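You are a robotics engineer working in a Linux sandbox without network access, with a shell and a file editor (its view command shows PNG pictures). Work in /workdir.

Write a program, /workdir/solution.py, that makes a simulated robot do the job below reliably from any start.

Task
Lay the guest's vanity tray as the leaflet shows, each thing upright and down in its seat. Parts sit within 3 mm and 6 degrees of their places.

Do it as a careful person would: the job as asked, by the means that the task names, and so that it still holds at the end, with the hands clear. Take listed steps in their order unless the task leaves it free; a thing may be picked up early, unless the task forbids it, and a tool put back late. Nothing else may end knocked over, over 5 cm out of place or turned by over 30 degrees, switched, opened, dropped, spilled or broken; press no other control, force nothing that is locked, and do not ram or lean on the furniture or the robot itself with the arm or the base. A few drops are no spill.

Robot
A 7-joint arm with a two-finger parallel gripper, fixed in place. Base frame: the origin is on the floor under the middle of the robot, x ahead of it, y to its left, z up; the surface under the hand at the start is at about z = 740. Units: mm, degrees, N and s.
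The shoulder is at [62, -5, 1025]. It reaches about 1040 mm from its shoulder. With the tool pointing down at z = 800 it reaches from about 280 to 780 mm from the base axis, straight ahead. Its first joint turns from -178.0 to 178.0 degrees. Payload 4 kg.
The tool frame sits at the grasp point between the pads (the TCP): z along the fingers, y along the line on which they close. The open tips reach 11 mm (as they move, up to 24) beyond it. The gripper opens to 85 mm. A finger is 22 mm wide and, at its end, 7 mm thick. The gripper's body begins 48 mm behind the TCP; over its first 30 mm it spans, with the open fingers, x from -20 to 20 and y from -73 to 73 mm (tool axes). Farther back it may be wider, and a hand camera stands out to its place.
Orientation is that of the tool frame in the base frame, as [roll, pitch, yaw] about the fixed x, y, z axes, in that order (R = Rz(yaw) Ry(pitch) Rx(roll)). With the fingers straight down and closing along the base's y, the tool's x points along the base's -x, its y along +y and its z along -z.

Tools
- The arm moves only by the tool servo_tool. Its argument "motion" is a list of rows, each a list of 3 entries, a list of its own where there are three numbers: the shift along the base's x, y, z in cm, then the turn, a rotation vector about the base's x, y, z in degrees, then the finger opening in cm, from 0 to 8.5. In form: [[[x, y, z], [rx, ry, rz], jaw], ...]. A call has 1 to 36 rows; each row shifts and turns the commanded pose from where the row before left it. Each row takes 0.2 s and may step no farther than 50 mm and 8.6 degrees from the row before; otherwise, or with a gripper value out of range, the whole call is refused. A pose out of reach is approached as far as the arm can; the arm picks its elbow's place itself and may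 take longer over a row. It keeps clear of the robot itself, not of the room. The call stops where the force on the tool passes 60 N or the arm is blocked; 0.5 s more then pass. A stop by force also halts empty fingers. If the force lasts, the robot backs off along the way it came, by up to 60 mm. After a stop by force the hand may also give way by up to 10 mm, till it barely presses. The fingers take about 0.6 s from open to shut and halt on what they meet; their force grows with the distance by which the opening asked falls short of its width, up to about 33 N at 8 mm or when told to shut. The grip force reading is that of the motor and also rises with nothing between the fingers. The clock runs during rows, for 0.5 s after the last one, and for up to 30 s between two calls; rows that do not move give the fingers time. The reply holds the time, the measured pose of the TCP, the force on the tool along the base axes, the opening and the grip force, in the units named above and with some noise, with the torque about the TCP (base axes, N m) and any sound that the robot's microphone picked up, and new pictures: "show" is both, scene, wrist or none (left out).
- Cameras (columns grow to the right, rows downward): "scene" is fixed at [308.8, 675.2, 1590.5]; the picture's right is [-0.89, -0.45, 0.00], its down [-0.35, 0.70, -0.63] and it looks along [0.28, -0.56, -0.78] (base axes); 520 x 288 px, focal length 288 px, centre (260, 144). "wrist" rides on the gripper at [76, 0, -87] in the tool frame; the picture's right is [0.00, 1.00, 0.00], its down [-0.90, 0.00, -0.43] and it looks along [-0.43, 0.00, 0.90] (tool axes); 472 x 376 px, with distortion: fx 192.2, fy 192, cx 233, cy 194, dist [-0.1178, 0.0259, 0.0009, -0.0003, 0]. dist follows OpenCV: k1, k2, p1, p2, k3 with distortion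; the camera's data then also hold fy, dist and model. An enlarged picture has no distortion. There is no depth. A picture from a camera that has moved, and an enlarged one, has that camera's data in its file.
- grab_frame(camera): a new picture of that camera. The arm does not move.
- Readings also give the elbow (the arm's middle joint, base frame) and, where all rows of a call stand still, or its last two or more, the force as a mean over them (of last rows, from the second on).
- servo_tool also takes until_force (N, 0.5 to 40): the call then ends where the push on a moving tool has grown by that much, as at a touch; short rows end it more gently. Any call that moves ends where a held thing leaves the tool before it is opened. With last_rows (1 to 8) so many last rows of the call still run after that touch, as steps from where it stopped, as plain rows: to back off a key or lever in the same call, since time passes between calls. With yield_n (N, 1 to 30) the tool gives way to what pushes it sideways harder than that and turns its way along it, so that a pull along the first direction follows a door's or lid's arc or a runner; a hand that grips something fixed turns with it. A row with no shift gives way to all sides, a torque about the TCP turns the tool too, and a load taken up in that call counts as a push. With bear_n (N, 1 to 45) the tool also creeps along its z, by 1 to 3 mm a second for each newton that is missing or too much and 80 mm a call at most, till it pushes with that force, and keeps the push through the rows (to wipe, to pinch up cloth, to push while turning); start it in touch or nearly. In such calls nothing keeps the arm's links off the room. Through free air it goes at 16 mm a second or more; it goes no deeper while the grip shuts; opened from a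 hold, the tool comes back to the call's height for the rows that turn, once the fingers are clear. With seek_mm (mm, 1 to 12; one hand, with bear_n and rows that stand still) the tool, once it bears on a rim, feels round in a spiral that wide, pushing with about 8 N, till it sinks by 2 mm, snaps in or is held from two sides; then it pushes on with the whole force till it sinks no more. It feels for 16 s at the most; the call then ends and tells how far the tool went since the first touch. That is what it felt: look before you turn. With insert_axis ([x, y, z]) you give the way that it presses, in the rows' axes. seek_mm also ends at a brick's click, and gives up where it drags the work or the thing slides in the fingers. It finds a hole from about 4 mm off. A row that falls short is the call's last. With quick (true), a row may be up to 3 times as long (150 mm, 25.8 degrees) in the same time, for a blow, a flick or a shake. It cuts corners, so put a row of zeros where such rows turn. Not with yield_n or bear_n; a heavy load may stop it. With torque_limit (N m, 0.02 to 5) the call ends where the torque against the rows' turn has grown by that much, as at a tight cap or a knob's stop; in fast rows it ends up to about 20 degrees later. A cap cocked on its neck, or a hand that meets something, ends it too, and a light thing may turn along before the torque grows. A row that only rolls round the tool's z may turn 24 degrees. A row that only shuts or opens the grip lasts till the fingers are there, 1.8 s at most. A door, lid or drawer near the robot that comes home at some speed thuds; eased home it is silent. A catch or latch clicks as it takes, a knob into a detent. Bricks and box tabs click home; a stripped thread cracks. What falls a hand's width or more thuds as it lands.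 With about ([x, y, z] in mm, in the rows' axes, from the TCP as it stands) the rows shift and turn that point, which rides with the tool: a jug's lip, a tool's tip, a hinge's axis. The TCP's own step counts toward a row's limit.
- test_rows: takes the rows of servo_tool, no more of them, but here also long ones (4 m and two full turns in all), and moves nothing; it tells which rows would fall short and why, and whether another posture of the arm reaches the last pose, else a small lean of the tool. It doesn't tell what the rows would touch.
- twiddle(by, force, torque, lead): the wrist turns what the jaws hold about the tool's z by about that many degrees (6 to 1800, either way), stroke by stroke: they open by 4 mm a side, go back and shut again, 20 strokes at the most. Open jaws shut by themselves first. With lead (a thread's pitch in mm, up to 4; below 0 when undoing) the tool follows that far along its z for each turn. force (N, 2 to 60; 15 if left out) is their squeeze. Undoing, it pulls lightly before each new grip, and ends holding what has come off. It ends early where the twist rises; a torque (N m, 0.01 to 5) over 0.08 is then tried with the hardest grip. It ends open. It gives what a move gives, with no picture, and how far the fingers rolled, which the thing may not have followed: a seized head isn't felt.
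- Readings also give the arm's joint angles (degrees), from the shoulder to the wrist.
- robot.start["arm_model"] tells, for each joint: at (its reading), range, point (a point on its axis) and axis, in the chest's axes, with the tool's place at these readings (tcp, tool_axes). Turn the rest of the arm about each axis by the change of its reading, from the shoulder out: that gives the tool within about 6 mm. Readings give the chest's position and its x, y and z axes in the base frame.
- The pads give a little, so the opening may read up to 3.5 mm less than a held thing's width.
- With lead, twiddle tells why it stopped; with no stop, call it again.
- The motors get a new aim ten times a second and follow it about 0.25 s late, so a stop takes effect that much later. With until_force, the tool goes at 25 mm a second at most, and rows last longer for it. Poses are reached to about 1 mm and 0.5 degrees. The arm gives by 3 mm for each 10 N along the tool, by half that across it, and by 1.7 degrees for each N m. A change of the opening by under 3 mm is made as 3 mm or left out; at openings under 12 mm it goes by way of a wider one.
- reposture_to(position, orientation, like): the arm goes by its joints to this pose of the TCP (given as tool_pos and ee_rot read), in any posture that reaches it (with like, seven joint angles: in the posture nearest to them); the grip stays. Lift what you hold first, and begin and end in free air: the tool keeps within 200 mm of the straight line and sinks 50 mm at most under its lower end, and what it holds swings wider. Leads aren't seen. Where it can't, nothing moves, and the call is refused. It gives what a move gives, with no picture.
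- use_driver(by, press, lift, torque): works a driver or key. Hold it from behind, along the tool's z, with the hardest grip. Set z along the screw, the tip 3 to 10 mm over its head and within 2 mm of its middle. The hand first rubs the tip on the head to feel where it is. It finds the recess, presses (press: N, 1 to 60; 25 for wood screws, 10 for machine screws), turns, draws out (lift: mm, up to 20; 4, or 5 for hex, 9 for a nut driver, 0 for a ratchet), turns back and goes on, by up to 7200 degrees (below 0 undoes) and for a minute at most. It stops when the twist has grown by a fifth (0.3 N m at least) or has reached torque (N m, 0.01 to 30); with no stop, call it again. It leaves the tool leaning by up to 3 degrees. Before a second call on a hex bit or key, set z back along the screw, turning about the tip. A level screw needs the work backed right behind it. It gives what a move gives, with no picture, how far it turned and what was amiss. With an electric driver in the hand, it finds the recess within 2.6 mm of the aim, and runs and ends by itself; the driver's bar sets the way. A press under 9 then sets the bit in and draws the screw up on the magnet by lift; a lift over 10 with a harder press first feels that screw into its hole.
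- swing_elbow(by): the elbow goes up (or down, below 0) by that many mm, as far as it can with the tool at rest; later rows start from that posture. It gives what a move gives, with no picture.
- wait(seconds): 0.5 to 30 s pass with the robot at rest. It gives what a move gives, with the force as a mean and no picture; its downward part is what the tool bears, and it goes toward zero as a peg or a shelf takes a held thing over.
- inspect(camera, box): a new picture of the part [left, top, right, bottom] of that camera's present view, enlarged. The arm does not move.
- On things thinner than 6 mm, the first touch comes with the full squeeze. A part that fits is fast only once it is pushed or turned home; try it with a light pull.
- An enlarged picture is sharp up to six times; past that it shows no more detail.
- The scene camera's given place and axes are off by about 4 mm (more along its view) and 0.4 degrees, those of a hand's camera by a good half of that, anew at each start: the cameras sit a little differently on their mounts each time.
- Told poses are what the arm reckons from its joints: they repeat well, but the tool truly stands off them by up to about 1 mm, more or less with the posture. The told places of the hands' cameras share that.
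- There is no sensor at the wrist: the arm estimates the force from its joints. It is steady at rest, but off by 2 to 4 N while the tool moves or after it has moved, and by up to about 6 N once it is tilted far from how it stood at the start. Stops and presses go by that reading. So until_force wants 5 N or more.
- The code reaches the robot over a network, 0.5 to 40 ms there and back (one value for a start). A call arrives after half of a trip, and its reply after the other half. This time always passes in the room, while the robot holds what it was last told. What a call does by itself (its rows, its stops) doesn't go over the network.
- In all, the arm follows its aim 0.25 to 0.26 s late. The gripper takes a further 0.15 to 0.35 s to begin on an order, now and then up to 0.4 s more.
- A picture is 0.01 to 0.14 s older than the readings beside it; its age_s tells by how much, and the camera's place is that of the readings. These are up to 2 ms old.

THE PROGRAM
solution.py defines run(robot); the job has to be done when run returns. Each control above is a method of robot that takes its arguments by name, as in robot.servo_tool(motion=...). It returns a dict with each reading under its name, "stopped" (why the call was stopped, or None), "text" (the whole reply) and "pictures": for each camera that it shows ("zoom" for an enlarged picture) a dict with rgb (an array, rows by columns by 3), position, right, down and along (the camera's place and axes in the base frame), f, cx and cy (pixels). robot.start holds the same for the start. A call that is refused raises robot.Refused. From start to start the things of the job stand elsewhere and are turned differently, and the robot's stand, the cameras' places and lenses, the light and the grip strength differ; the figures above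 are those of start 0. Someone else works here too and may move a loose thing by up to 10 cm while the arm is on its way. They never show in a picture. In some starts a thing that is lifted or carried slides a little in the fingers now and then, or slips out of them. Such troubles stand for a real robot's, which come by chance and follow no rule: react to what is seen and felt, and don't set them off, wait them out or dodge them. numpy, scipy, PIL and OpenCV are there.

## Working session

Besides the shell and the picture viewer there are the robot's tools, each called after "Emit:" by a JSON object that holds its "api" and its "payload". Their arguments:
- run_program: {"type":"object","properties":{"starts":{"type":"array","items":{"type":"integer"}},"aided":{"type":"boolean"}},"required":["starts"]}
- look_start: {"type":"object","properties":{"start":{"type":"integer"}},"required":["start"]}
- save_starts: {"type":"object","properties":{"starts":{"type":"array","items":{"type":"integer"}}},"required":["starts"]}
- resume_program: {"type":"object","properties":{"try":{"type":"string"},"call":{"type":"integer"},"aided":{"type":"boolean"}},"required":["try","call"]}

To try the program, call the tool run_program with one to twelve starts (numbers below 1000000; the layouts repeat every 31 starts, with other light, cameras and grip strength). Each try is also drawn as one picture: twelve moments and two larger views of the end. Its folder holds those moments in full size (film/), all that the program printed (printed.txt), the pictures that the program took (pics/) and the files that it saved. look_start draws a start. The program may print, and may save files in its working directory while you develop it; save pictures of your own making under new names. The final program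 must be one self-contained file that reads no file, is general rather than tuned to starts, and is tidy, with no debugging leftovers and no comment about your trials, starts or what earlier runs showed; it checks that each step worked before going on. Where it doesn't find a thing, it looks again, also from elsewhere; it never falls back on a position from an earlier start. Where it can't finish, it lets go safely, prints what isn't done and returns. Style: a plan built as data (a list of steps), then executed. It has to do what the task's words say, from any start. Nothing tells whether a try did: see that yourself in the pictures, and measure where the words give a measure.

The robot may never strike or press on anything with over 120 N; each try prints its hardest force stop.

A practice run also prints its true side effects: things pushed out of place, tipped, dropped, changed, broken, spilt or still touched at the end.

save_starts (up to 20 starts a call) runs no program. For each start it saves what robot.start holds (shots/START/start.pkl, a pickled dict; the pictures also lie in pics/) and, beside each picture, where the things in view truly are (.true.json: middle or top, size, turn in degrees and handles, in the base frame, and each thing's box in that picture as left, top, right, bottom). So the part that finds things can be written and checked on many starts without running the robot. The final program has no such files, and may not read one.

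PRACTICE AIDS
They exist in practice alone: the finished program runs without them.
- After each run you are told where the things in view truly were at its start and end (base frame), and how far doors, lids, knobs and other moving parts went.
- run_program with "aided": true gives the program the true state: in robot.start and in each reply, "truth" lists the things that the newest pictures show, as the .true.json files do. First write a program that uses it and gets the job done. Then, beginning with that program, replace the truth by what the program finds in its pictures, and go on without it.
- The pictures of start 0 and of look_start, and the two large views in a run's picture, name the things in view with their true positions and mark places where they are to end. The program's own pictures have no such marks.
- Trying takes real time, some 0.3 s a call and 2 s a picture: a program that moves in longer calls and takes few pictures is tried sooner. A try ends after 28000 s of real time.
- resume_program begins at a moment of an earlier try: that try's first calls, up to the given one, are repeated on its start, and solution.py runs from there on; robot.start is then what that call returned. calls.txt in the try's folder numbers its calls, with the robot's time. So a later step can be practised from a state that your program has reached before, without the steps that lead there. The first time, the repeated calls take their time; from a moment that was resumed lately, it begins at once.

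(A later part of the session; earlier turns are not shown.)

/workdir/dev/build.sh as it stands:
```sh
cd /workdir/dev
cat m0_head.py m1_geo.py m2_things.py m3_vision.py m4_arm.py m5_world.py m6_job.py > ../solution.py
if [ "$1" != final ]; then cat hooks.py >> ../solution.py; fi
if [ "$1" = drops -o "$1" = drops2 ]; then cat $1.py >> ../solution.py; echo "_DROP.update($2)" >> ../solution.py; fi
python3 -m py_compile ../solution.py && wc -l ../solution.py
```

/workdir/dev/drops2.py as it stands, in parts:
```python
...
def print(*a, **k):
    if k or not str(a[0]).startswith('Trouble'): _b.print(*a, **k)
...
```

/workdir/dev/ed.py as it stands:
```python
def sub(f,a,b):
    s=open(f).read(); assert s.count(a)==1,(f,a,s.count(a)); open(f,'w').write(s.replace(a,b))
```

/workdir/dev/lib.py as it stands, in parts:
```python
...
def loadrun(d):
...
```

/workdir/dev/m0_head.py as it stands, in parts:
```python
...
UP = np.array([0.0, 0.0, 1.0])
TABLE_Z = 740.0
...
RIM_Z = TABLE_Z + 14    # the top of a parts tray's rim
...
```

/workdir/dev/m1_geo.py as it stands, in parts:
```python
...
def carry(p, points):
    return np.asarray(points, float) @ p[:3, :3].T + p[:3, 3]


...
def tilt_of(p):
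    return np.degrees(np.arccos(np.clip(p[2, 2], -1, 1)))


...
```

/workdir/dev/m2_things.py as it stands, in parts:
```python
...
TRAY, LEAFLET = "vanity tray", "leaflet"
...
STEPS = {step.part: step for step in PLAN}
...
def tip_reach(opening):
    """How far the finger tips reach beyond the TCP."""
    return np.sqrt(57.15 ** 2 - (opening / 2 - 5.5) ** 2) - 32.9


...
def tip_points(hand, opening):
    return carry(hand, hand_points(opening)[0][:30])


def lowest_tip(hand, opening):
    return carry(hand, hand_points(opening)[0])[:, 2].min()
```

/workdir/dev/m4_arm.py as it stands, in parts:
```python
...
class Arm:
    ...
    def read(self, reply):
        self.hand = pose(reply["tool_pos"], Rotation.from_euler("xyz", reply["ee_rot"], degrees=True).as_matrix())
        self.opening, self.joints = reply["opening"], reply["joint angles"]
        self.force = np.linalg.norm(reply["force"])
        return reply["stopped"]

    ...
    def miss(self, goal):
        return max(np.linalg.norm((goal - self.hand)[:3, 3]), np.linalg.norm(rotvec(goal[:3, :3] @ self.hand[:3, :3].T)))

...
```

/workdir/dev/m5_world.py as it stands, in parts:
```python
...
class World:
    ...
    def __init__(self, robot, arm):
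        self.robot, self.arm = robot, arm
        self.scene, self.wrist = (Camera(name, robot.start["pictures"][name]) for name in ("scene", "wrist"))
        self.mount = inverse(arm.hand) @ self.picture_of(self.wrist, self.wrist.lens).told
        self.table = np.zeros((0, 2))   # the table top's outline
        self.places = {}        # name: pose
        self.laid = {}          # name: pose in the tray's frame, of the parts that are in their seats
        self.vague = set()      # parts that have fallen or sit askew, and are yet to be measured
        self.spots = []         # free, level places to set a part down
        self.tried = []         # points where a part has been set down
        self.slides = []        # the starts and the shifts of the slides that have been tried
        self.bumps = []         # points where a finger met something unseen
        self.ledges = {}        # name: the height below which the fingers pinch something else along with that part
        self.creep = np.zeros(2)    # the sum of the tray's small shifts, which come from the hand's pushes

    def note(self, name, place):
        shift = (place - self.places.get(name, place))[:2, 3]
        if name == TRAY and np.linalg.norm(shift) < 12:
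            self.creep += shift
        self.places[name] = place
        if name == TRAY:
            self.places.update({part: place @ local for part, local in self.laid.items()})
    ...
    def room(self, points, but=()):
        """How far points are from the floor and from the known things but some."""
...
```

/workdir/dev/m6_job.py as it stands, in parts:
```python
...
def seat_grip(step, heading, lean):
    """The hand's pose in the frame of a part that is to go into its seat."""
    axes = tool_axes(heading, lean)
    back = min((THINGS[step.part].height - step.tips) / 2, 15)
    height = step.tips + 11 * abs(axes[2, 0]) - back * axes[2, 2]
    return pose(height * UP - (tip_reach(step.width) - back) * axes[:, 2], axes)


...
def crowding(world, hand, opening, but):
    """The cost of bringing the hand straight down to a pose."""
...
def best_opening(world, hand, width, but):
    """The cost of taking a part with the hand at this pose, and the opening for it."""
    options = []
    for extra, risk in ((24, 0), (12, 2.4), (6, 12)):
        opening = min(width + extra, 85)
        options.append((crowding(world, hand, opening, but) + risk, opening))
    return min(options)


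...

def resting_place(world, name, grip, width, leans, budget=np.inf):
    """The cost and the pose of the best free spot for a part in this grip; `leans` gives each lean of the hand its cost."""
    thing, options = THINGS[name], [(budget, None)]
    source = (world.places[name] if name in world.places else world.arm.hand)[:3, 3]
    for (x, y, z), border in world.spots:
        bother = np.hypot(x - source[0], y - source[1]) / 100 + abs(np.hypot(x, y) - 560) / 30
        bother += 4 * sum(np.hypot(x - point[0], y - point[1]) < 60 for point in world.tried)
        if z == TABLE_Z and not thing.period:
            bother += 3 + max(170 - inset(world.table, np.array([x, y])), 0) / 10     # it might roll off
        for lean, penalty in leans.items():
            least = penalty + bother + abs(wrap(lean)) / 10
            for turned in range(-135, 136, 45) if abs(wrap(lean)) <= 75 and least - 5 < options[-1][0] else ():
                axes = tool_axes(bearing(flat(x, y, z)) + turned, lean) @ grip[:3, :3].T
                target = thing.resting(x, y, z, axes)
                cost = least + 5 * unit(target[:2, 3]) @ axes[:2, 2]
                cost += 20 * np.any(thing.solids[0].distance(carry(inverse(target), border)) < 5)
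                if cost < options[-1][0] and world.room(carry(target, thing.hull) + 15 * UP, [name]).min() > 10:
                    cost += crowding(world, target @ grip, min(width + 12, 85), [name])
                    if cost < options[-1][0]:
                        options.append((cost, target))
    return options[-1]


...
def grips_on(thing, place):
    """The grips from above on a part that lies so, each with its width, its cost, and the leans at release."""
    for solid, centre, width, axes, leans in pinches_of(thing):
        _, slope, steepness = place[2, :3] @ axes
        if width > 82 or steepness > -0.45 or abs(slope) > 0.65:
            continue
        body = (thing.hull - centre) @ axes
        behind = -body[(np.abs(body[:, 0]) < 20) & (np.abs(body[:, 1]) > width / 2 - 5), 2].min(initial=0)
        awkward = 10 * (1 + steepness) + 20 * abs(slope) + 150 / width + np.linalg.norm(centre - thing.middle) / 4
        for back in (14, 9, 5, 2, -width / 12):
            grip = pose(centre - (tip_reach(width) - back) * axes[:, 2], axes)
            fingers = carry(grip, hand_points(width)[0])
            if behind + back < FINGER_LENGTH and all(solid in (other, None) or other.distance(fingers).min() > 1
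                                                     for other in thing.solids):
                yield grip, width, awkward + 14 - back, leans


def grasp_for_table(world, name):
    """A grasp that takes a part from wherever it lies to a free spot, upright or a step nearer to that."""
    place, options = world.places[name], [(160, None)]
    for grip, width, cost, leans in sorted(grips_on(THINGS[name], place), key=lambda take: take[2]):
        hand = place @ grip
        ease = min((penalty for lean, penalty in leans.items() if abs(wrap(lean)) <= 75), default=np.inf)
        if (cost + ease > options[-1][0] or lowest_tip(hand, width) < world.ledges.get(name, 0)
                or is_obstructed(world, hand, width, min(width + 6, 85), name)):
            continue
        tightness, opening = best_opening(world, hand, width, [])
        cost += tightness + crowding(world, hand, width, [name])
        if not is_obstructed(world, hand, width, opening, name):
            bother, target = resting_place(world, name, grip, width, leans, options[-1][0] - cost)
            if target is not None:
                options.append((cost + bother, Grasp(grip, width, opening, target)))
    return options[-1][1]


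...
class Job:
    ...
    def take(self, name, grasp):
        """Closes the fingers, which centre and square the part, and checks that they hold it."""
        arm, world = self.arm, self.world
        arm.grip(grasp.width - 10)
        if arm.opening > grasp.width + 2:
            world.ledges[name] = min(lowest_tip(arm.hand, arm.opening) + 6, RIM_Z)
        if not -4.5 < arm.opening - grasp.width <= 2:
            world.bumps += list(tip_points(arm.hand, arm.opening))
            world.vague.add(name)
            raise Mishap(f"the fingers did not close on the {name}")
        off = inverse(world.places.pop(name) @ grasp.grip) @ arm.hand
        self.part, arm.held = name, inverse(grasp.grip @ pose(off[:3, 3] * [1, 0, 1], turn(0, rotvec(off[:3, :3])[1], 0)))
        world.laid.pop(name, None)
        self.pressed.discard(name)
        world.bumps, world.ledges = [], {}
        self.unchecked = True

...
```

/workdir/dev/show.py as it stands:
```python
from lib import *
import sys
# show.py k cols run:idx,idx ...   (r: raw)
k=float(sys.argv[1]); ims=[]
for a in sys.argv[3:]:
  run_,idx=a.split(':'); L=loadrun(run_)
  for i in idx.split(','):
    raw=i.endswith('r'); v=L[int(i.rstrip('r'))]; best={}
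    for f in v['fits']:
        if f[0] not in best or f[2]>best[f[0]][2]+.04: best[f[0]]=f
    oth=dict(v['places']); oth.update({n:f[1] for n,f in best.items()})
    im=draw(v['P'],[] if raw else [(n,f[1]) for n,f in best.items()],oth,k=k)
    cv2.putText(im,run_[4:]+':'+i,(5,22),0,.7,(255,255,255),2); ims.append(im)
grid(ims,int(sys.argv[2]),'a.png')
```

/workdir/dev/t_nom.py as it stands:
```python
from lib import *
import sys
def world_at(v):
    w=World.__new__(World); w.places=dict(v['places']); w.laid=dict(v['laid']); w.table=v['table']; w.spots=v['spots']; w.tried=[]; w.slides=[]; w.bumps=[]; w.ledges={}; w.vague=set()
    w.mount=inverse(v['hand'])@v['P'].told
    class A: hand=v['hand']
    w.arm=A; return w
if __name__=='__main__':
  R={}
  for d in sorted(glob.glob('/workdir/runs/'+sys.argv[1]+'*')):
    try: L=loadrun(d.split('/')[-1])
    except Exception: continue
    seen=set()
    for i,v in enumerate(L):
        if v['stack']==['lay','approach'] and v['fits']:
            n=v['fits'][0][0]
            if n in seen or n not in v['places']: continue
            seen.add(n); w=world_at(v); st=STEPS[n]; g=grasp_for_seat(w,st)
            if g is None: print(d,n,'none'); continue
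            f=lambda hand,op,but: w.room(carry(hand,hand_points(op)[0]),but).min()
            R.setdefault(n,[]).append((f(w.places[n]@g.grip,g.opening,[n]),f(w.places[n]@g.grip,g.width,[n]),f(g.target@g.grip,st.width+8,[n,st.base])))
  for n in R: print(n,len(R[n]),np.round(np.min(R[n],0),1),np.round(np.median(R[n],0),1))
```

```bash
cd /workdir/dev; cat > /tmp/e4.py <<'E'
import sys; sys.path.insert(0,'/workdir/dev')
from ed import sub
sub('m6_job.py','''def resting_place(''','''def toil(world, name, start, end):
    """The cost of carrying a part between two points: by the way's length, and more where it leads over things."""
    way = np.linspace(start, end, 20) * [1, 1, 0] + (TABLE_Z + 45) * UP
    return np.linalg.norm(way[-1] - way[0]) * (1 / 100 + np.mean(world.room(way, [name, TRAY]) < 35) / 25)


def resting_place(''')
sub('m6_job.py','''        bother = np.hypot(x - source[0], y - source[1]) / 100 + abs(np.hypot(x, y) - 560) / 30
        bother += 4 * sum(np.hypot(x - point[0], y - point[1]) < 60 for point in world.tried)
''','''        bother = sum(toil(world, name, (x, y, z), end) for end in (source, world.places[TRAY][:3, 3]))
        bother += abs(np.hypot(x, y) - 560) / 30 + 4 * sum(np.hypot(x - px, y - py) < 60 for px, py, _ in world.tried)
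''')
sub('m6_job.py','[(160, None)]','[(170, None)]')
E
cat > t_rp.py <<'E'
from t_nom import *
for d in ('063_start163','063_start166','063_start172','061_start162','061_start171','060_start161'):
    L=loadrun(d); out=[]; last=-9
    for i,v in enumerate(L):
        if v['stack'][-2:]==['move_aside','approach'] and v['fits'] and i>last+2:
            last=i; n=v['fits'][0][0]; w=world_at(v); t=time.process_time()
            if n=='divider strip':
                grip=seat_grip(STEPS[n],0,0); w.places.pop(n); tg=resting_place(w,n,grip,6,{0:0})[1]
            else:
                g=grasp_for_table(w,n); tg=None if g is None else g.target
            out.append(f"{n.split()[1][:4]}{None if tg is None else np.round(tg[:2,3]).astype(int).tolist()}")
    print(d[9:],'tray',np.round(w.places[TRAY][:2,3]).astype(int).tolist(),*out[:7],'spots',[np.round(s[0][:2]).astype(int).tolist() for s in w.spots])
E
python3 t_rp.py | tr -d ',' | sed 's/spots.*//'; python3 /tmp/e4.py;  echo; python3 t_rp.py | tr -d ','
```

```text
163 tray [575 154] rest[450 475] rest[450 475] rest[420 -380] rest[395 250] soap[495 450] mini[524 422] mini[495 450] 
166 tray [664 15] rest[602 312] rest[600 320] rest[490 185] soap[630 325] soap[490 190] soap[628 329] 
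172 tray [636 120] rest[535 375] rest[535 375] rest[535 375] soap[580 370] soap[495 -295] soap[495 -295] 
162 tray [585 190] stri[510 -325] mini[510 -325] stop[510 -325] mini[460 -250] 
171 tray [636 103] stri[485 -215] stri[485 -225] stri[490 -340] stri[490 -340] stri[490 -340] stri[490 -340] stri[490 -340] 
161 tray [592 73] jar[584 381] jar[555 360] jar[555 360] mini[555 360] jar[555 360] 

163 tray [575 154] rest[450 475] rest[450 475] rest[395 240] rest[395 250] soap[495 450] mini[524 422] mini[495 450] spots [[625 -335] [525 -355] [425 -375] [395 235] [430 10] [495 450]]
166 tray [664 15] rest[494 168] rest[495 170] rest[490 185] soap[630 325] soap[490 190] soap[488 189] spots [[540 -460] [490 185] [485 515] [630 325]]
172 tray [636 120] rest[535 375] rest[535 375] rest[535 375] soap[580 370] soap[485 -35] soap[485 -35] spots [[530 -390] [495 -295] [485 -35] [585 370]]
162 tray [585 190] stri[450 -245] mini[610 -315] stop[610 -315] mini[460 -250] spots [[480 -350] [460 -250] [665 -240]]
171 tray [636 103] stri[485 -215] stri[485 -225] stri[490 -340] stri[490 -340] stri[490 -340] stri[490 -340] stri[490 -340] spots [[540 -430] [490 -340] [485 -230]]
161 tray [592 73] jar[584 381] jar[555 360] jar[555 360] mini[555 360] jar[495 -425] spots [[495 -425] [465 530] [435 -55] [555 360]]
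```

```bash
cd /workdir/dev; cp m?_*.py old/c11/; bash build.sh drops2 "dict(parts=['stopper','pumice','rinsing'], times=2, only=None, low=0.15, seed=0)"
```

```text
2076 ../solution.py
```

Emit:
{"api": "run_program", "payload": {"starts": [174,177,180,183], "aided": true}}

```text
start 174: the program ran to its end; ended at 1117 s after 564 calls; force stops 0; side effects: none; picture: runs/064_start174/film.png
truly, at the start (base frame, mm): vanity tray middle [647.0, 139.0, 751.0], turned -97.0 degrees; divider strip middle [651.0, 357.0, 762.0], turned -171.0 degrees; soap rest middle [579.0, 437.0, 756.0], turned -81.0 degrees; guest soap middle [697.0, 454.0, 760.0], turned -81.0 degrees; lotion miniature middle [644.0, -125.0, 785.0], turned -104.0 degrees; cotton jar middle [703.0, -238.0, 780.0], turned -104.0 degrees; jar stopper middle [615.0, -215.0, 759.0], turned -104.0 degrees; pumice stone middle [562.0, -143.0, 758.0], turned -104.0 degrees; rinsing cup middle [726.0, -146.0, 786.0], turned -104.0 degrees; soap parts tray middle [643.0, 411.0, 748.0], turned -81.0 degrees
truly, at the end (base frame, mm): vanity tray middle [648.0, 139.0, 751.0], turned -97.0 degrees; divider strip middle [641.0, 141.0, 764.0], turned -97.0 degrees; soap rest middle [705.0, 183.0, 758.0], turned -97.0 degrees; guest soap middle [704.0, 184.0, 766.0], turned -97.0 degrees; lotion miniature middle [699.0, 131.0, 787.0], turned -82.0 degrees; cotton jar middle [692.0, 75.0, 782.0], turned -6.0 degrees; jar stopper middle [693.0, 75.0, 825.0], turned 9.0 degrees; pumice stone middle [587.0, 104.0, 760.0], turned 84.0 degrees; rinsing cup middle [598.0, 196.0, 788.0], turned 37.0 degrees; soap parts tray middle [643.0, 411.0, 748.0], turned -81.0 degrees
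The tray is laid.

start 177: the program ran to its end; ended at 1057 s after 548 calls; force stops 0; side effects: none; picture: runs/064_start177/film.png
truly, at the start (base frame, mm): vanity tray middle [609.0, 87.0, 751.0], turned -91.0 degrees; divider strip middle [530.0, 312.0, 762.0], turned -175.0 degrees; soap rest middle [463.0, 396.0, 756.0], turned -85.0 degrees; guest soap middle [582.0, 407.0, 760.0], turned -85.0 degrees; lotion miniature middle [574.0, -132.0, 785.0], turned -75.0 degrees; cotton jar middle [680.0, -201.0, 780.0], turned -75.0 degrees; jar stopper middle [593.0, -224.0, 759.0], turned -75.0 degrees; pumice stone middle [511.0, -187.0, 758.0], turned -75.0 degrees; rinsing cup middle [656.0, -110.0, 786.0], turned -75.0 degrees; jar parts tray middle [596.0, -174.0, 746.0], turned -75.0 degrees; soap parts tray middle [526.0, 367.0, 748.0], turned -85.0 degrees; vanity tray leaflet middle [934.0, 122.0, 873.0], turned -90.0 degrees
truly, at the end (base frame, mm): vanity tray middle [610.0, 88.0, 751.0], turned -92.0 degrees; divider strip middle [603.0, 89.0, 764.0], turned -91.0 degrees; soap rest middle [662.0, 137.0, 758.0], turned -92.0 degrees; guest soap middle [662.0, 136.0, 766.0], turned -91.0 degrees; lotion miniature middle [661.0, 82.0, 787.0], turned -61.0 degrees; cotton jar middle [660.0, 27.0, 782.0], turned 28.0 degrees; jar stopper middle [660.0, 27.0, 825.0], turned -67.0 degrees; pumice stone middle [553.0, 47.0, 760.0], turned -91.0 degrees; rinsing cup middle [556.0, 138.0, 788.0], turned -60.0 degrees; jar parts tray middle [596.0, -174.0, 746.0], turned -75.0 degrees; soap parts tray middle [526.0, 367.0, 748.0], turned -85.0 degrees
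The tray is laid.

start 180: the program ran to its end; ended at 1377 s after 665 calls; force stops 0; side effects: none; picture: runs/064_start180/film.png
truly, at the start (base frame, mm): vanity tray middle [716.0, 61.0, 751.0], turned -88.0 degrees; divider strip middle [713.0, 272.0, 762.0], turned -164.0 degrees; soap rest middle [630.0, 341.0, 756.0], turned -74.0 degrees; guest soap middle [746.0, 375.0, 760.0], turned -74.0 degrees; lotion miniature middle [675.0, -188.0, 785.0], turned -87.0 degrees; cotton jar middle [765.0, -277.0, 780.0], turned -87.0 degrees; jar stopper middle [675.0, -282.0, 759.0], turned -87.0 degrees; pumice stone middle [602.0, -229.0, 758.0], turned -87.0 degrees; rinsing cup middle [760.0, -183.0, 786.0], turned -87.0 degrees; soap parts tray middle [698.0, 325.0, 748.0], turned -74.0 degrees
truly, at the end (base frame, mm): vanity tray middle [716.0, 65.0, 751.0], turned -88.0 degrees; divider strip middle [708.0, 65.0, 764.0], turned -88.0 degrees; soap rest middle [765.0, 116.0, 758.0], turned -88.0 degrees; guest soap middle [764.0, 116.0, 766.0], turned -88.0 degrees; lotion miniature middle [767.0, 63.0, 787.0], turned -70.0 degrees; cotton jar middle [770.0, 8.0, 782.0], turned 117.0 degrees; jar stopper middle [770.0, 8.0, 825.0], turned -132.0 degrees; pumice stone middle [662.0, 20.0, 760.0], turned 93.0 degrees; rinsing cup middle [658.0, 113.0, 788.0], turned 161.0 degrees; soap parts tray middle [698.0, 325.0, 748.0], turned -74.0 degrees
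The tray is laid.

start 183: the program ran to its end; ended at 1400 s after 704 calls; force stops 0; side effects: vanity cup broken; picture: runs/064_start183/film.png
truly, at the start (base frame, mm): vanity tray middle [709.0, 153.0, 751.0], turned -91.0 degrees; divider strip middle [649.0, 369.0, 762.0], turned 171.0 degrees; soap rest middle [604.0, 467.0, 756.0], turned -99.0 degrees; guest soap middle [722.0, 448.0, 760.0], turned -99.0 degrees; lotion miniature middle [682.0, -54.0, 785.0], turned -82.0 degrees; cotton jar middle [779.0, -136.0, 780.0], turned -82.0 degrees; jar stopper middle [689.0, -148.0, 759.0], turned -82.0 degrees; pumice stone middle [612.0, -101.0, 758.0], turned -82.0 degrees; rinsing cup middle [766.0, -43.0, 786.0], turned -82.0 degrees; jar parts tray middle [698.0, -99.0, 746.0], turned -82.0 degrees
truly, at the end (base frame, mm): vanity tray middle [711.0, 154.0, 751.0], turned -91.0 degrees; divider strip middle [704.0, 154.0, 764.0], turned -91.0 degrees; soap rest middle [763.0, 203.0, 758.0], turned -91.0 degrees; guest soap middle [763.0, 203.0, 766.0], turned -91.0 degrees; lotion miniature middle [761.0, 149.0, 787.0], turned -69.0 degrees; cotton jar middle [761.0, 94.0, 782.0], turned -9.0 degrees; jar stopper middle [762.0, 94.0, 825.0], turned -73.0 degrees; pumice stone middle [654.0, 113.0, 760.0], turned 89.0 degrees; rinsing cup middle [-8172.0, 6125.0, -60031.0], turned 116.0 degrees; jar parts tray middle [698.0, -99.0, 746.0], turned -82.0 degrees; soap parts tray middle [658.0, 423.0, 748.0], turned -99.0 degrees
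Not laid: rinsing cup.
```

```bash
cd /workdir/dev; python3 cyc.py 064
```

```text
064_start174 The tray is laid.
    stoppe #43 z764 t56 a
    stoppe #61 z755 t0 OK
    stone #83 z768 t11 a
    stone #101 z774 t18 a OK
    cup #130 z772 t90 ax3
    cup #164 z768 t91 a OK
064_start177 The tray is laid.
    stoppe #47 z761 t116 
    stoppe #59 z761 t116 ax3 OK
    stone #96 z763 t12 a
    stone #114 z767 t20 a OK
    cup #139 z789 t19 a
    cup #157 z774 t81 a OK
064_start180 The tray is laid.
    stoppe #43 z763 t42 
    stoppe #55 z763 t42 a [did not close] a A:strip a [did not close] a A:jar a [did not close] a OK
    stone #144 z765 t9 
    stone #156 z765 t9 a OK
    cup #181 z785 t90 a
    cup #205 z768 t90 a OK
064_start183 Not laid: rinsing cup.
    stoppe #46 z764 t44 
    stoppe #58 z764 t44 a OK
    stone #83 z758 t0 
    stone #95 z758 t0 OK
    cup #114 z816 t0 a [pumice stone does not]
    cup #144 z-60031 t138 [does not show]x11
```

```bash
cd /workdir/dev; grep -h -B7 "NOTE DROP rinsing" ../runs/064_start183/dbg.txt | grep -v "fit " | cut -c1-150; echo; for s in 174 177 180; do grep -h -B6 "NOTE DROP rinsing" ../runs/064_start$s/dbg.txt | grep "MOVED rins\|DROP" | cut -c7-150; done; echo; grep -n "MISHAP\|MOVED\|NOTE" ../runs/064_start180/dbg.txt | sed -n 3,28p | cut -c1-140
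```

```text
  #328 t=611 6 [765.1, -43.2, 878.7] [179.9, -4.8, 0.0] F [0.4, 0.0, -2.6] op 55.7 J-10,63,-26,35,24,79,-4  
      TRUTH rinsing cup [766.0, -43.0, 847.0] yaw -82.0 tilt 0 [804.0, 889.0] was [766.0, -43.0, 787.0]
  #329 t=613 7 [675.0, 35.9, 879.0] [-179.8, -5.0, 5.4] F [1.6, -0.1, -1.6] op 55.7 J-11,49,-30,67,25,63,-13  
      TRUTH rinsing cup [676.0, 36.0, 847.0] yaw -77.0 tilt 0 [804.0, 890.0] was [766.0, -43.0, 847.0]
  #330 t=615 5 [658.7, 175.3, 878.3] [179.9, -5.0, 12.3] F [-0.6, -0.5, -0.3] op 60.8 J2,50,-30,65,26,65,-20  
      MOVED rinsing cup [667.0, 132.0, 816.0] yaw -70.0 tilt 0 [774.0, 859.0] was [676.0, 36.0, 847.0]
  #331 t=616 3 [658.8, 174.8, 878.7] [-180.0, -5.0, 12.3] F [-0.6, -0.6, -0.3] op 60.8 J2,50,-30,65,26,65,-20  
   NOTE DROP rinsing cup share 0.84 moving
--
  #404 t=776 1 [534.1, 102.9, 813.2] [179.8, 0.0, 15.5] F [0.1, 0.0, 0.4] op 55.2 J-1,41,-21,96,19,45,-13  
  #405 t=777 6 [534.4, 102.4, 869.6] [179.9, 0.0, 15.5] F [0.0, -0.5, -3.0] op 55.2 J-3,37,-24,92,18,54,-12  
      TRUTH rinsing cup [536.0, 102.0, 839.0] yaw -83.0 tilt 0 [796.0, 881.0] was [535.0, 103.0, 783.0]
  #406 t=779 3 [598.4, 157.8, 868.5] [-179.9, 0.0, 14.6] F [-0.4, -0.4, 0.2] op 60.8 J4,45,-22,75,18,62,-14  
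      MOVED rinsing cup [533.0, 19.0, 768.0] yaw 49.0 tilt 90 [729.0, 807.0] was [536.0, 102.0, 839.0]
  #407 t=780 3 [598.0, 156.7, 869.0] [-179.9, -0.1, 14.6] F [-0.1, -0.7, 0.3] op 60.8 J4,45,-22,76,18,62,-14  
      MOVED rinsing cup [-8172.0, 6125.0, -60031.0] yaw 116.0 tilt 138 [-60088.0, -59974.0] was [533.0, 19.0, 768.0]
   NOTE DROP rinsing cup share 0.68 moving

MOVED rinsing cup [672.0, -176.0, 772.0] yaw -16.0 tilt 90 [741.0, 803.0] was [726.0, -146.0, 847.0]
E DROP rinsing cup share 0.90 moving
MOVED rinsing cup [445.0, 117.0, 768.0] yaw -98.0 tilt 91 [734.0, 801.0] was [478.0, -13.0, 839.0]
E DROP rinsing cup share 0.75 moving
MOVED rinsing cup [602.0, -58.0, 847.0] yaw -68.0 tilt 0 [805.0, 890.0] was [657.0, -109.0, 847.0]
MOVED rinsing cup [594.0, -44.0, 789.0] yaw -75.0 tilt 19 [740.0, 838.0] was [602.0, -58.0, 847.0]
E DROP rinsing cup share 0.63 still
MOVED rinsing cup [572.0, -59.0, 777.0] yaw -4.0 tilt 76 [731.0, 824.0] was [576.0, -180.0, 847.0]
MOVED rinsing cup [518.0, -62.0, 776.0] yaw 76.0 tilt 79 [738.0, 813.0] was [572.0, -59.0, 777.0]
E DROP rinsing cup share 0.76 moving
MOVED rinsing cup [675.0, 62.0, 846.0] yaw -60.0 tilt 0 [804.0, 889.0] was [756.0, -181.0, 847.0]
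MOVED rinsing cup [637.0, 109.0, 786.0] yaw 175.0 tilt 90 [746.0, 825.0] was [675.0, 62.0, 846.0]
MOVED rinsing cup [641.0, 109.0, 785.0] yaw 175.0 tilt 90 [745.0, 825.0] was [637.0, 109.0, 786.0]
E DROP rinsing cup share 0.83 still
MOVED rinsing cup [583.0, -60.0, 768.0] yaw -106.0 tilt 90 [730.0, 806.0] was [663.0, -235.0, 839.0]
E DROP rinsing cup share 0.44 moving

348:MISHAP lay .
376:   NOTE seated false jar stopper
444:      MOVED jar stopper [761.0, -52.0, 855.0] yaw 170.0 tilt 0 [840.0, 870.0] was [757.0, -82.0, 855.0]
446:      MOVED jar stopper [738.0, -65.0, 764.0] yaw -153.0 tilt 57 [728.0, 801.0] was [761.0, -52.0, 855.0]
448:      MOVED jar stopper [742.0, -61.0, 763.0] yaw -138.0 tilt 42 [729.0, 798.0] was [738.0, -65.0, 764.0]
449:   NOTE DROP jar stopper share 0.35 still
450:MISHAP lay .
479:   NOTE seated false jar stopper
629:   NOTE lean -30 opening 72.8 target [545.0, -70.0, 740.0] yaw -98.2 tilt 0.0
642:MISHAP take the fingers did not close on the jar stopper
814:   NOTE no grasp
815:   NOTE move_aside false jar stopper
818:   NOTE lean -15 opening 17.4 target [540.0, 80.0, 740.0] yaw 99.5 tilt 0.0
848:   NOTE lean -30 opening 72.8 target [545.0, -65.0, 740.0] yaw -97.6 tilt 0.0
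862:      MOVED jar stopper [740.0, -61.0, 764.0] yaw -144.0 tilt 43 [729.0, 798.0] was [743.0, -61.0, 763.0]
863:MISHAP take the fingers did not close on the jar stopper
866:      MOVED jar stopper [742.0, -61.0, 763.0] yaw -142.0 tilt 41 [729.0, 797.0] was [740.0, -61.0, 764.0]
1051:   NOTE no grasp
1052:   NOTE move_aside false jar stopper
1055:   NOTE lean 15 opening 71.8 target [540.0, -75.0, 740.0] yaw -38.9 tilt 0.0
1082:   NOTE lean 30 opening 72.8 target [540.0, 460.0, 740.0] yaw 133.8 tilt 0.0
1100:      MOVED jar stopper [745.0, -60.0, 763.0] yaw -138.0 tilt 38 [730.0, 796.0] was [742.0, -61.0, 763.0]
1101:MISHAP take the fingers did not close on the jar stopper
1298:   NOTE lean 30 opening 40.2 target [540.0, 460.0, 740.0] yaw 43.8 tilt 0.0
1552:      MOVED pumice stone [618.0, -174.0, 758.0] yaw -86.0 tilt 0 [744.0, 772.0] was [603.0, -229.0, 799.0]
1554:   NOTE DROP pumice stone share 0.51 moving
```

```bash
cd /workdir/dev; for n in 642 863 1101; do sed -n "$((n-4)),$((n-1))p" ../runs/064_start180/dbg.txt | grep -v "^take" | cut -c1-150; done; grep -n " pic " ../runs/064_start180/dbg.txt | awk -F: '$1>600 && $1<645' | head; python3 show.py 0.6 3 064_start180:61,65,66
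```

```text
      fit jar stopper (5, 5, 0, 0, 0, 5) q=0.49/0.33 [742.6, -49.5, 752.0] yaw 2.5 tilt 40.9 by [-0.9, -1.6, 0.0]
  #186 t=369 6 until=8 [742.6, -62.0, 784.2] [-180.0, -10.9, 92.7] F [0.7, 1.2, 0.7] op 72.8 J-17,71,-28,35,16,77,95  
  #187 t=370 1 [743.5, -62.3, 789.5] [179.7, -11.0, 92.7] F [-1.2, 1.3, 5.6] op 39.2 J-17,71,-28,35,16,77,95  
  #230 t=487 6 until=8 [743.7, -61.5, 784.7] [179.8, -10.8, 92.8] F [0.1, 2.5, 1.6] op 73.1 J-17,72,-31,35,20,77,94  
  #231 t=488 1 [745.1, -63.7, 790.1] [179.8, -10.8, 92.7] F [0.5, 1.2, 5.8] op 36.1 J-17,72,-31,34,19,78,94  
      MOVED jar stopper [740.0, -61.0, 764.0] yaw -144.0 tilt 43 [729.0, 798.0] was [743.0, -61.0, 763.0]
      TRUTH soap rest [765.0, 116.0, 758.0] yaw -88.0 tilt 0 [746.0, 770.0] was [765.0, 114.0, 758.0]
      TRUTH guest soap [765.0, 116.0, 766.0] yaw -87.0 tilt 0 [750.0, 782.0] was [765.0, 114.0, 766.0]
      TRUTH lotion miniature [768.0, 63.0, 787.0] yaw -70.0 tilt 0 [746.0, 828.0] was [768.0, 61.0, 787.0]
      MOVED jar stopper [745.0, -60.0, 763.0] yaw -138.0 tilt 38 [730.0, 796.0] was [742.0, -61.0, 763.0]
632:  #183 pic 65
636:  #185 pic 66
```

View /workdir/v/a.png

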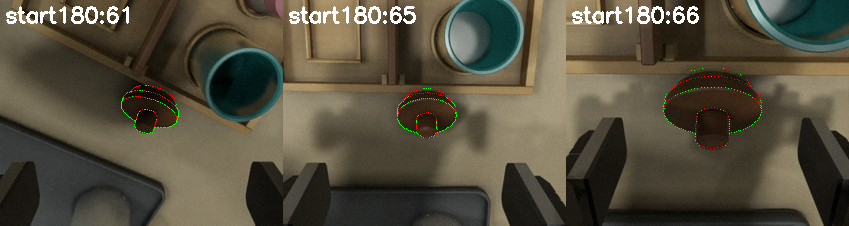

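```bash
cd /workdir/dev; cat > /tmp/e5.py <<'E'
import sys; sys.path.insert(0,'/workdir/dev')
from ed import sub
sub('m5_world.py','''        self.bumps = []         # points where a finger met something unseen
        self.ledges = {}        # name: the height below which the fingers pinch something else along with that part
        self.creep = np.zeros(2)    # the sum of the tray's small shifts, which come from the hand's pushes
''','''        self.creep = np.zeros(2)    # the sum of the tray's small shifts, which come from the hand's pushes
        self.forget_touches()

    def forget_touches(self):
        self.bumps = []         # points where a finger met something unseen
        self.ledges = {}        # name: the height below which the fingers pinch something else along with that part
        self.misses = []        # poses of the hand at which the fingers slid off a part
''')
s=open('m6_job.py').read(); print(s.count('world.bumps, world.ledges = [], {}'))
open('m6_job.py','w').write(s.replace('world.bumps, world.ledges = [], {}','world.forget_touches()'))
sub('m6_job.py','''    options = []
    for extra, risk in ((24, 0), (12, 2.4), (6, 12)):
        opening = min(width + extra, 85)
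        options.append((crowding(world, hand, opening, but) + risk, opening))
''','''    misses = sum(np.linalg.norm((hand - miss)[:3, 3]) < 8 and abs(hand[:3, 1] @ miss[:3, 1]) > 0.85 for miss in world.misses)
    options = []
    for extra, risk in ((24, 0), (12, 2.4), (6, 12)):
        opening = min(width + extra, 85)
        options.append((crowding(world, hand, opening, but) + risk + 35 * misses, opening))
''')
sub('m6_job.py','''        arm, world = self.arm, self.world
        arm.grip(grasp.width - 10)
        if arm.opening > grasp.width + 2:
            world.ledges[name] = min(lowest_tip(arm.hand, arm.opening) + 6, RIM_Z)
        if not -4.5 < arm.opening - grasp.width <= 2:
            world.bumps += list(tip_points(arm.hand, arm.opening))
            world.vague.add(name)''','''        arm, world, hand = self.arm, self.world, self.arm.hand
        arm.grip(grasp.width - 10)
        if arm.opening > grasp.width + 2:
            world.ledges[name] = min(lowest_tip(arm.hand, arm.opening) + 6, RIM_Z)
        if not -4.5 < arm.opening - grasp.width <= 2:
            world.misses.append(hand)
            world.vague.add(name)''')
sub('m6_job.py','for back in (14, 9, 5, 2, -width / 12):','for back, risk in ((14, 0), (9, 5), (5, 9), (2, 16), (-width / 12, 40)):')
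sub('m6_job.py','awkward + 14 - back, leans','awkward + risk, leans')
sub('t_nom.py','w.bumps=[];','w.bumps=[]; w.misses=[];')
sub('m5_world.py','at which the fingers slid off a part','at which the fingers did not get hold of a part')
E
python3 /tmp/e5.py; cat > t_ms.py <<'E'
from t_nom import *
L=loadrun('064_start180'); n='jar stopper'; w=world_at(L[65])
for k in range(4):
    g=grasp_for_table(w,n)
    if g is None: print(None); break
    h=w.places[n]@g.grip; print(g.width,g.opening,np.round(h[:3,3]),'lean',round(np.degrees(np.arccos(-h[2,2]))),'tip in part',np.round(carry(g.grip,[0,0,tip_reach(g.width)]),1),'target tilt',round(tilt_of(g.target))); w.misses.append(h)
E
python3 t_ms.py; cat t_g2.py | head -20
```

```text
3
48.8 72.8 [743. -57. 772.] lean 4 tip in part [-0.  -6.4  4.8] target tilt 30
48.8 72.8 [743. -61. 779.] lean 11 tip in part [-0.  -1.   9.5] target tilt 0
48.8 72.8 [743. -56. 786.] lean 4 tip in part [ 0.   2.9 14.1] target tilt 0
16.2 40.2 [744. -69. 794.] lean 11 tip in part [ 0.   0.7 23.1] target tilt 0
from t_nom import *
def show(w,n):
    t=time.process_time(); g=grasp_for_table(w,n); p=w.places[n]
    return ('none' if g is None else 'w%.0f op%.0f at%s tip%.0f steep%.0f roll%.0f ->tilt%.0f'%(g.width,g.opening,np.round(carry(g.grip,tip_reach(g.width)*UP)).astype(int).tolist(),lowest_tip(p@g.grip,g.width),180-tilt_of(p@g.grip),np.degrees(np.arcsin((p@g.grip)[2,1])),tilt_of(g.target)))+' %.0fs'%(time.process_time()-t)
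if __name__=='__main__':
  for pat in sys.argv[1:]:
   for d in sorted(glob.glob('/workdir/runs/'+pat+'*')):
    L=loadrun(d.split('/')[-1]); seen=set()
    for i,v in enumerate(L):
        if 'move_aside' in v['stack'] and 'approach' in v['stack'] and v['fits']:
            n=v['fits'][0][0]; p=v['places'].get(n)
            if p is None or (n,tuple((p[:3,3]//30))) in seen or 'strip' in n and tilt_of(p)>40: continue
            seen.add((n,tuple((p[:3,3]//30))))
            print(d[14:],i,n[:9],'tilt%.0f'%tilt_of(p),show(world_at(v),n),flush=True)
```

```bash
cd /workdir/dev; cp m?_*.py old/c11/; bash build.sh final; awk 'length>128{print FILENAME": "FNR": "length}' ../solution.py; python3 -m pyflakes ../solution.py 2>&1 | head; cp ../solution.py old/c11/final.py; md5sum ../solution.py; cat chk.py
```

```text
1944 ../solution.py
python3.13: No module named pyflakes
6d93664bb3db20d5c6d95692da648cc5  ../solution.py
# reads lines: start, then x y z yaw of tray, strip, rest, soap, lotion, jar, stopper, pumice, cup (as reported)
import sys, numpy as np
S=[('strip',0,-7,764,1),('rest',-50,51,758,1),('soap',-50,51,766,1),('lotion',3,51,787,0),('jar',59,51,782,0),('stopper',59,51,825,0),('pumice',42,-56,760,1),('cup',-50,-56,788,0)]
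for line in sys.stdin:
    if not line.strip(): continue
    g=[[float(v) for v in p.split()] for p in line.split('|')]; x,y,yaw=g[1]; c,s=np.cos(np.radians(yaw)),np.sin(np.radians(yaw)); out=[]; ok=True
    for (n,u,v,z,turned),p in zip(S,g[2:]):
        e=np.hypot(p[0]-x-c*u+s*v,p[1]-y-s*u-c*v); a=abs((p[3]-yaw+90)%180-90) if turned else 0
        ok&=e<=3 and a<=6 and abs(p[2]-z)<=1; out.append('%s %.1f/%d/%d'%(n,e,p[2]-z,a))
    print(int(g[0][0]),'OK ' if ok and len(out)==8 else 'BAD',' '.join(out))
```

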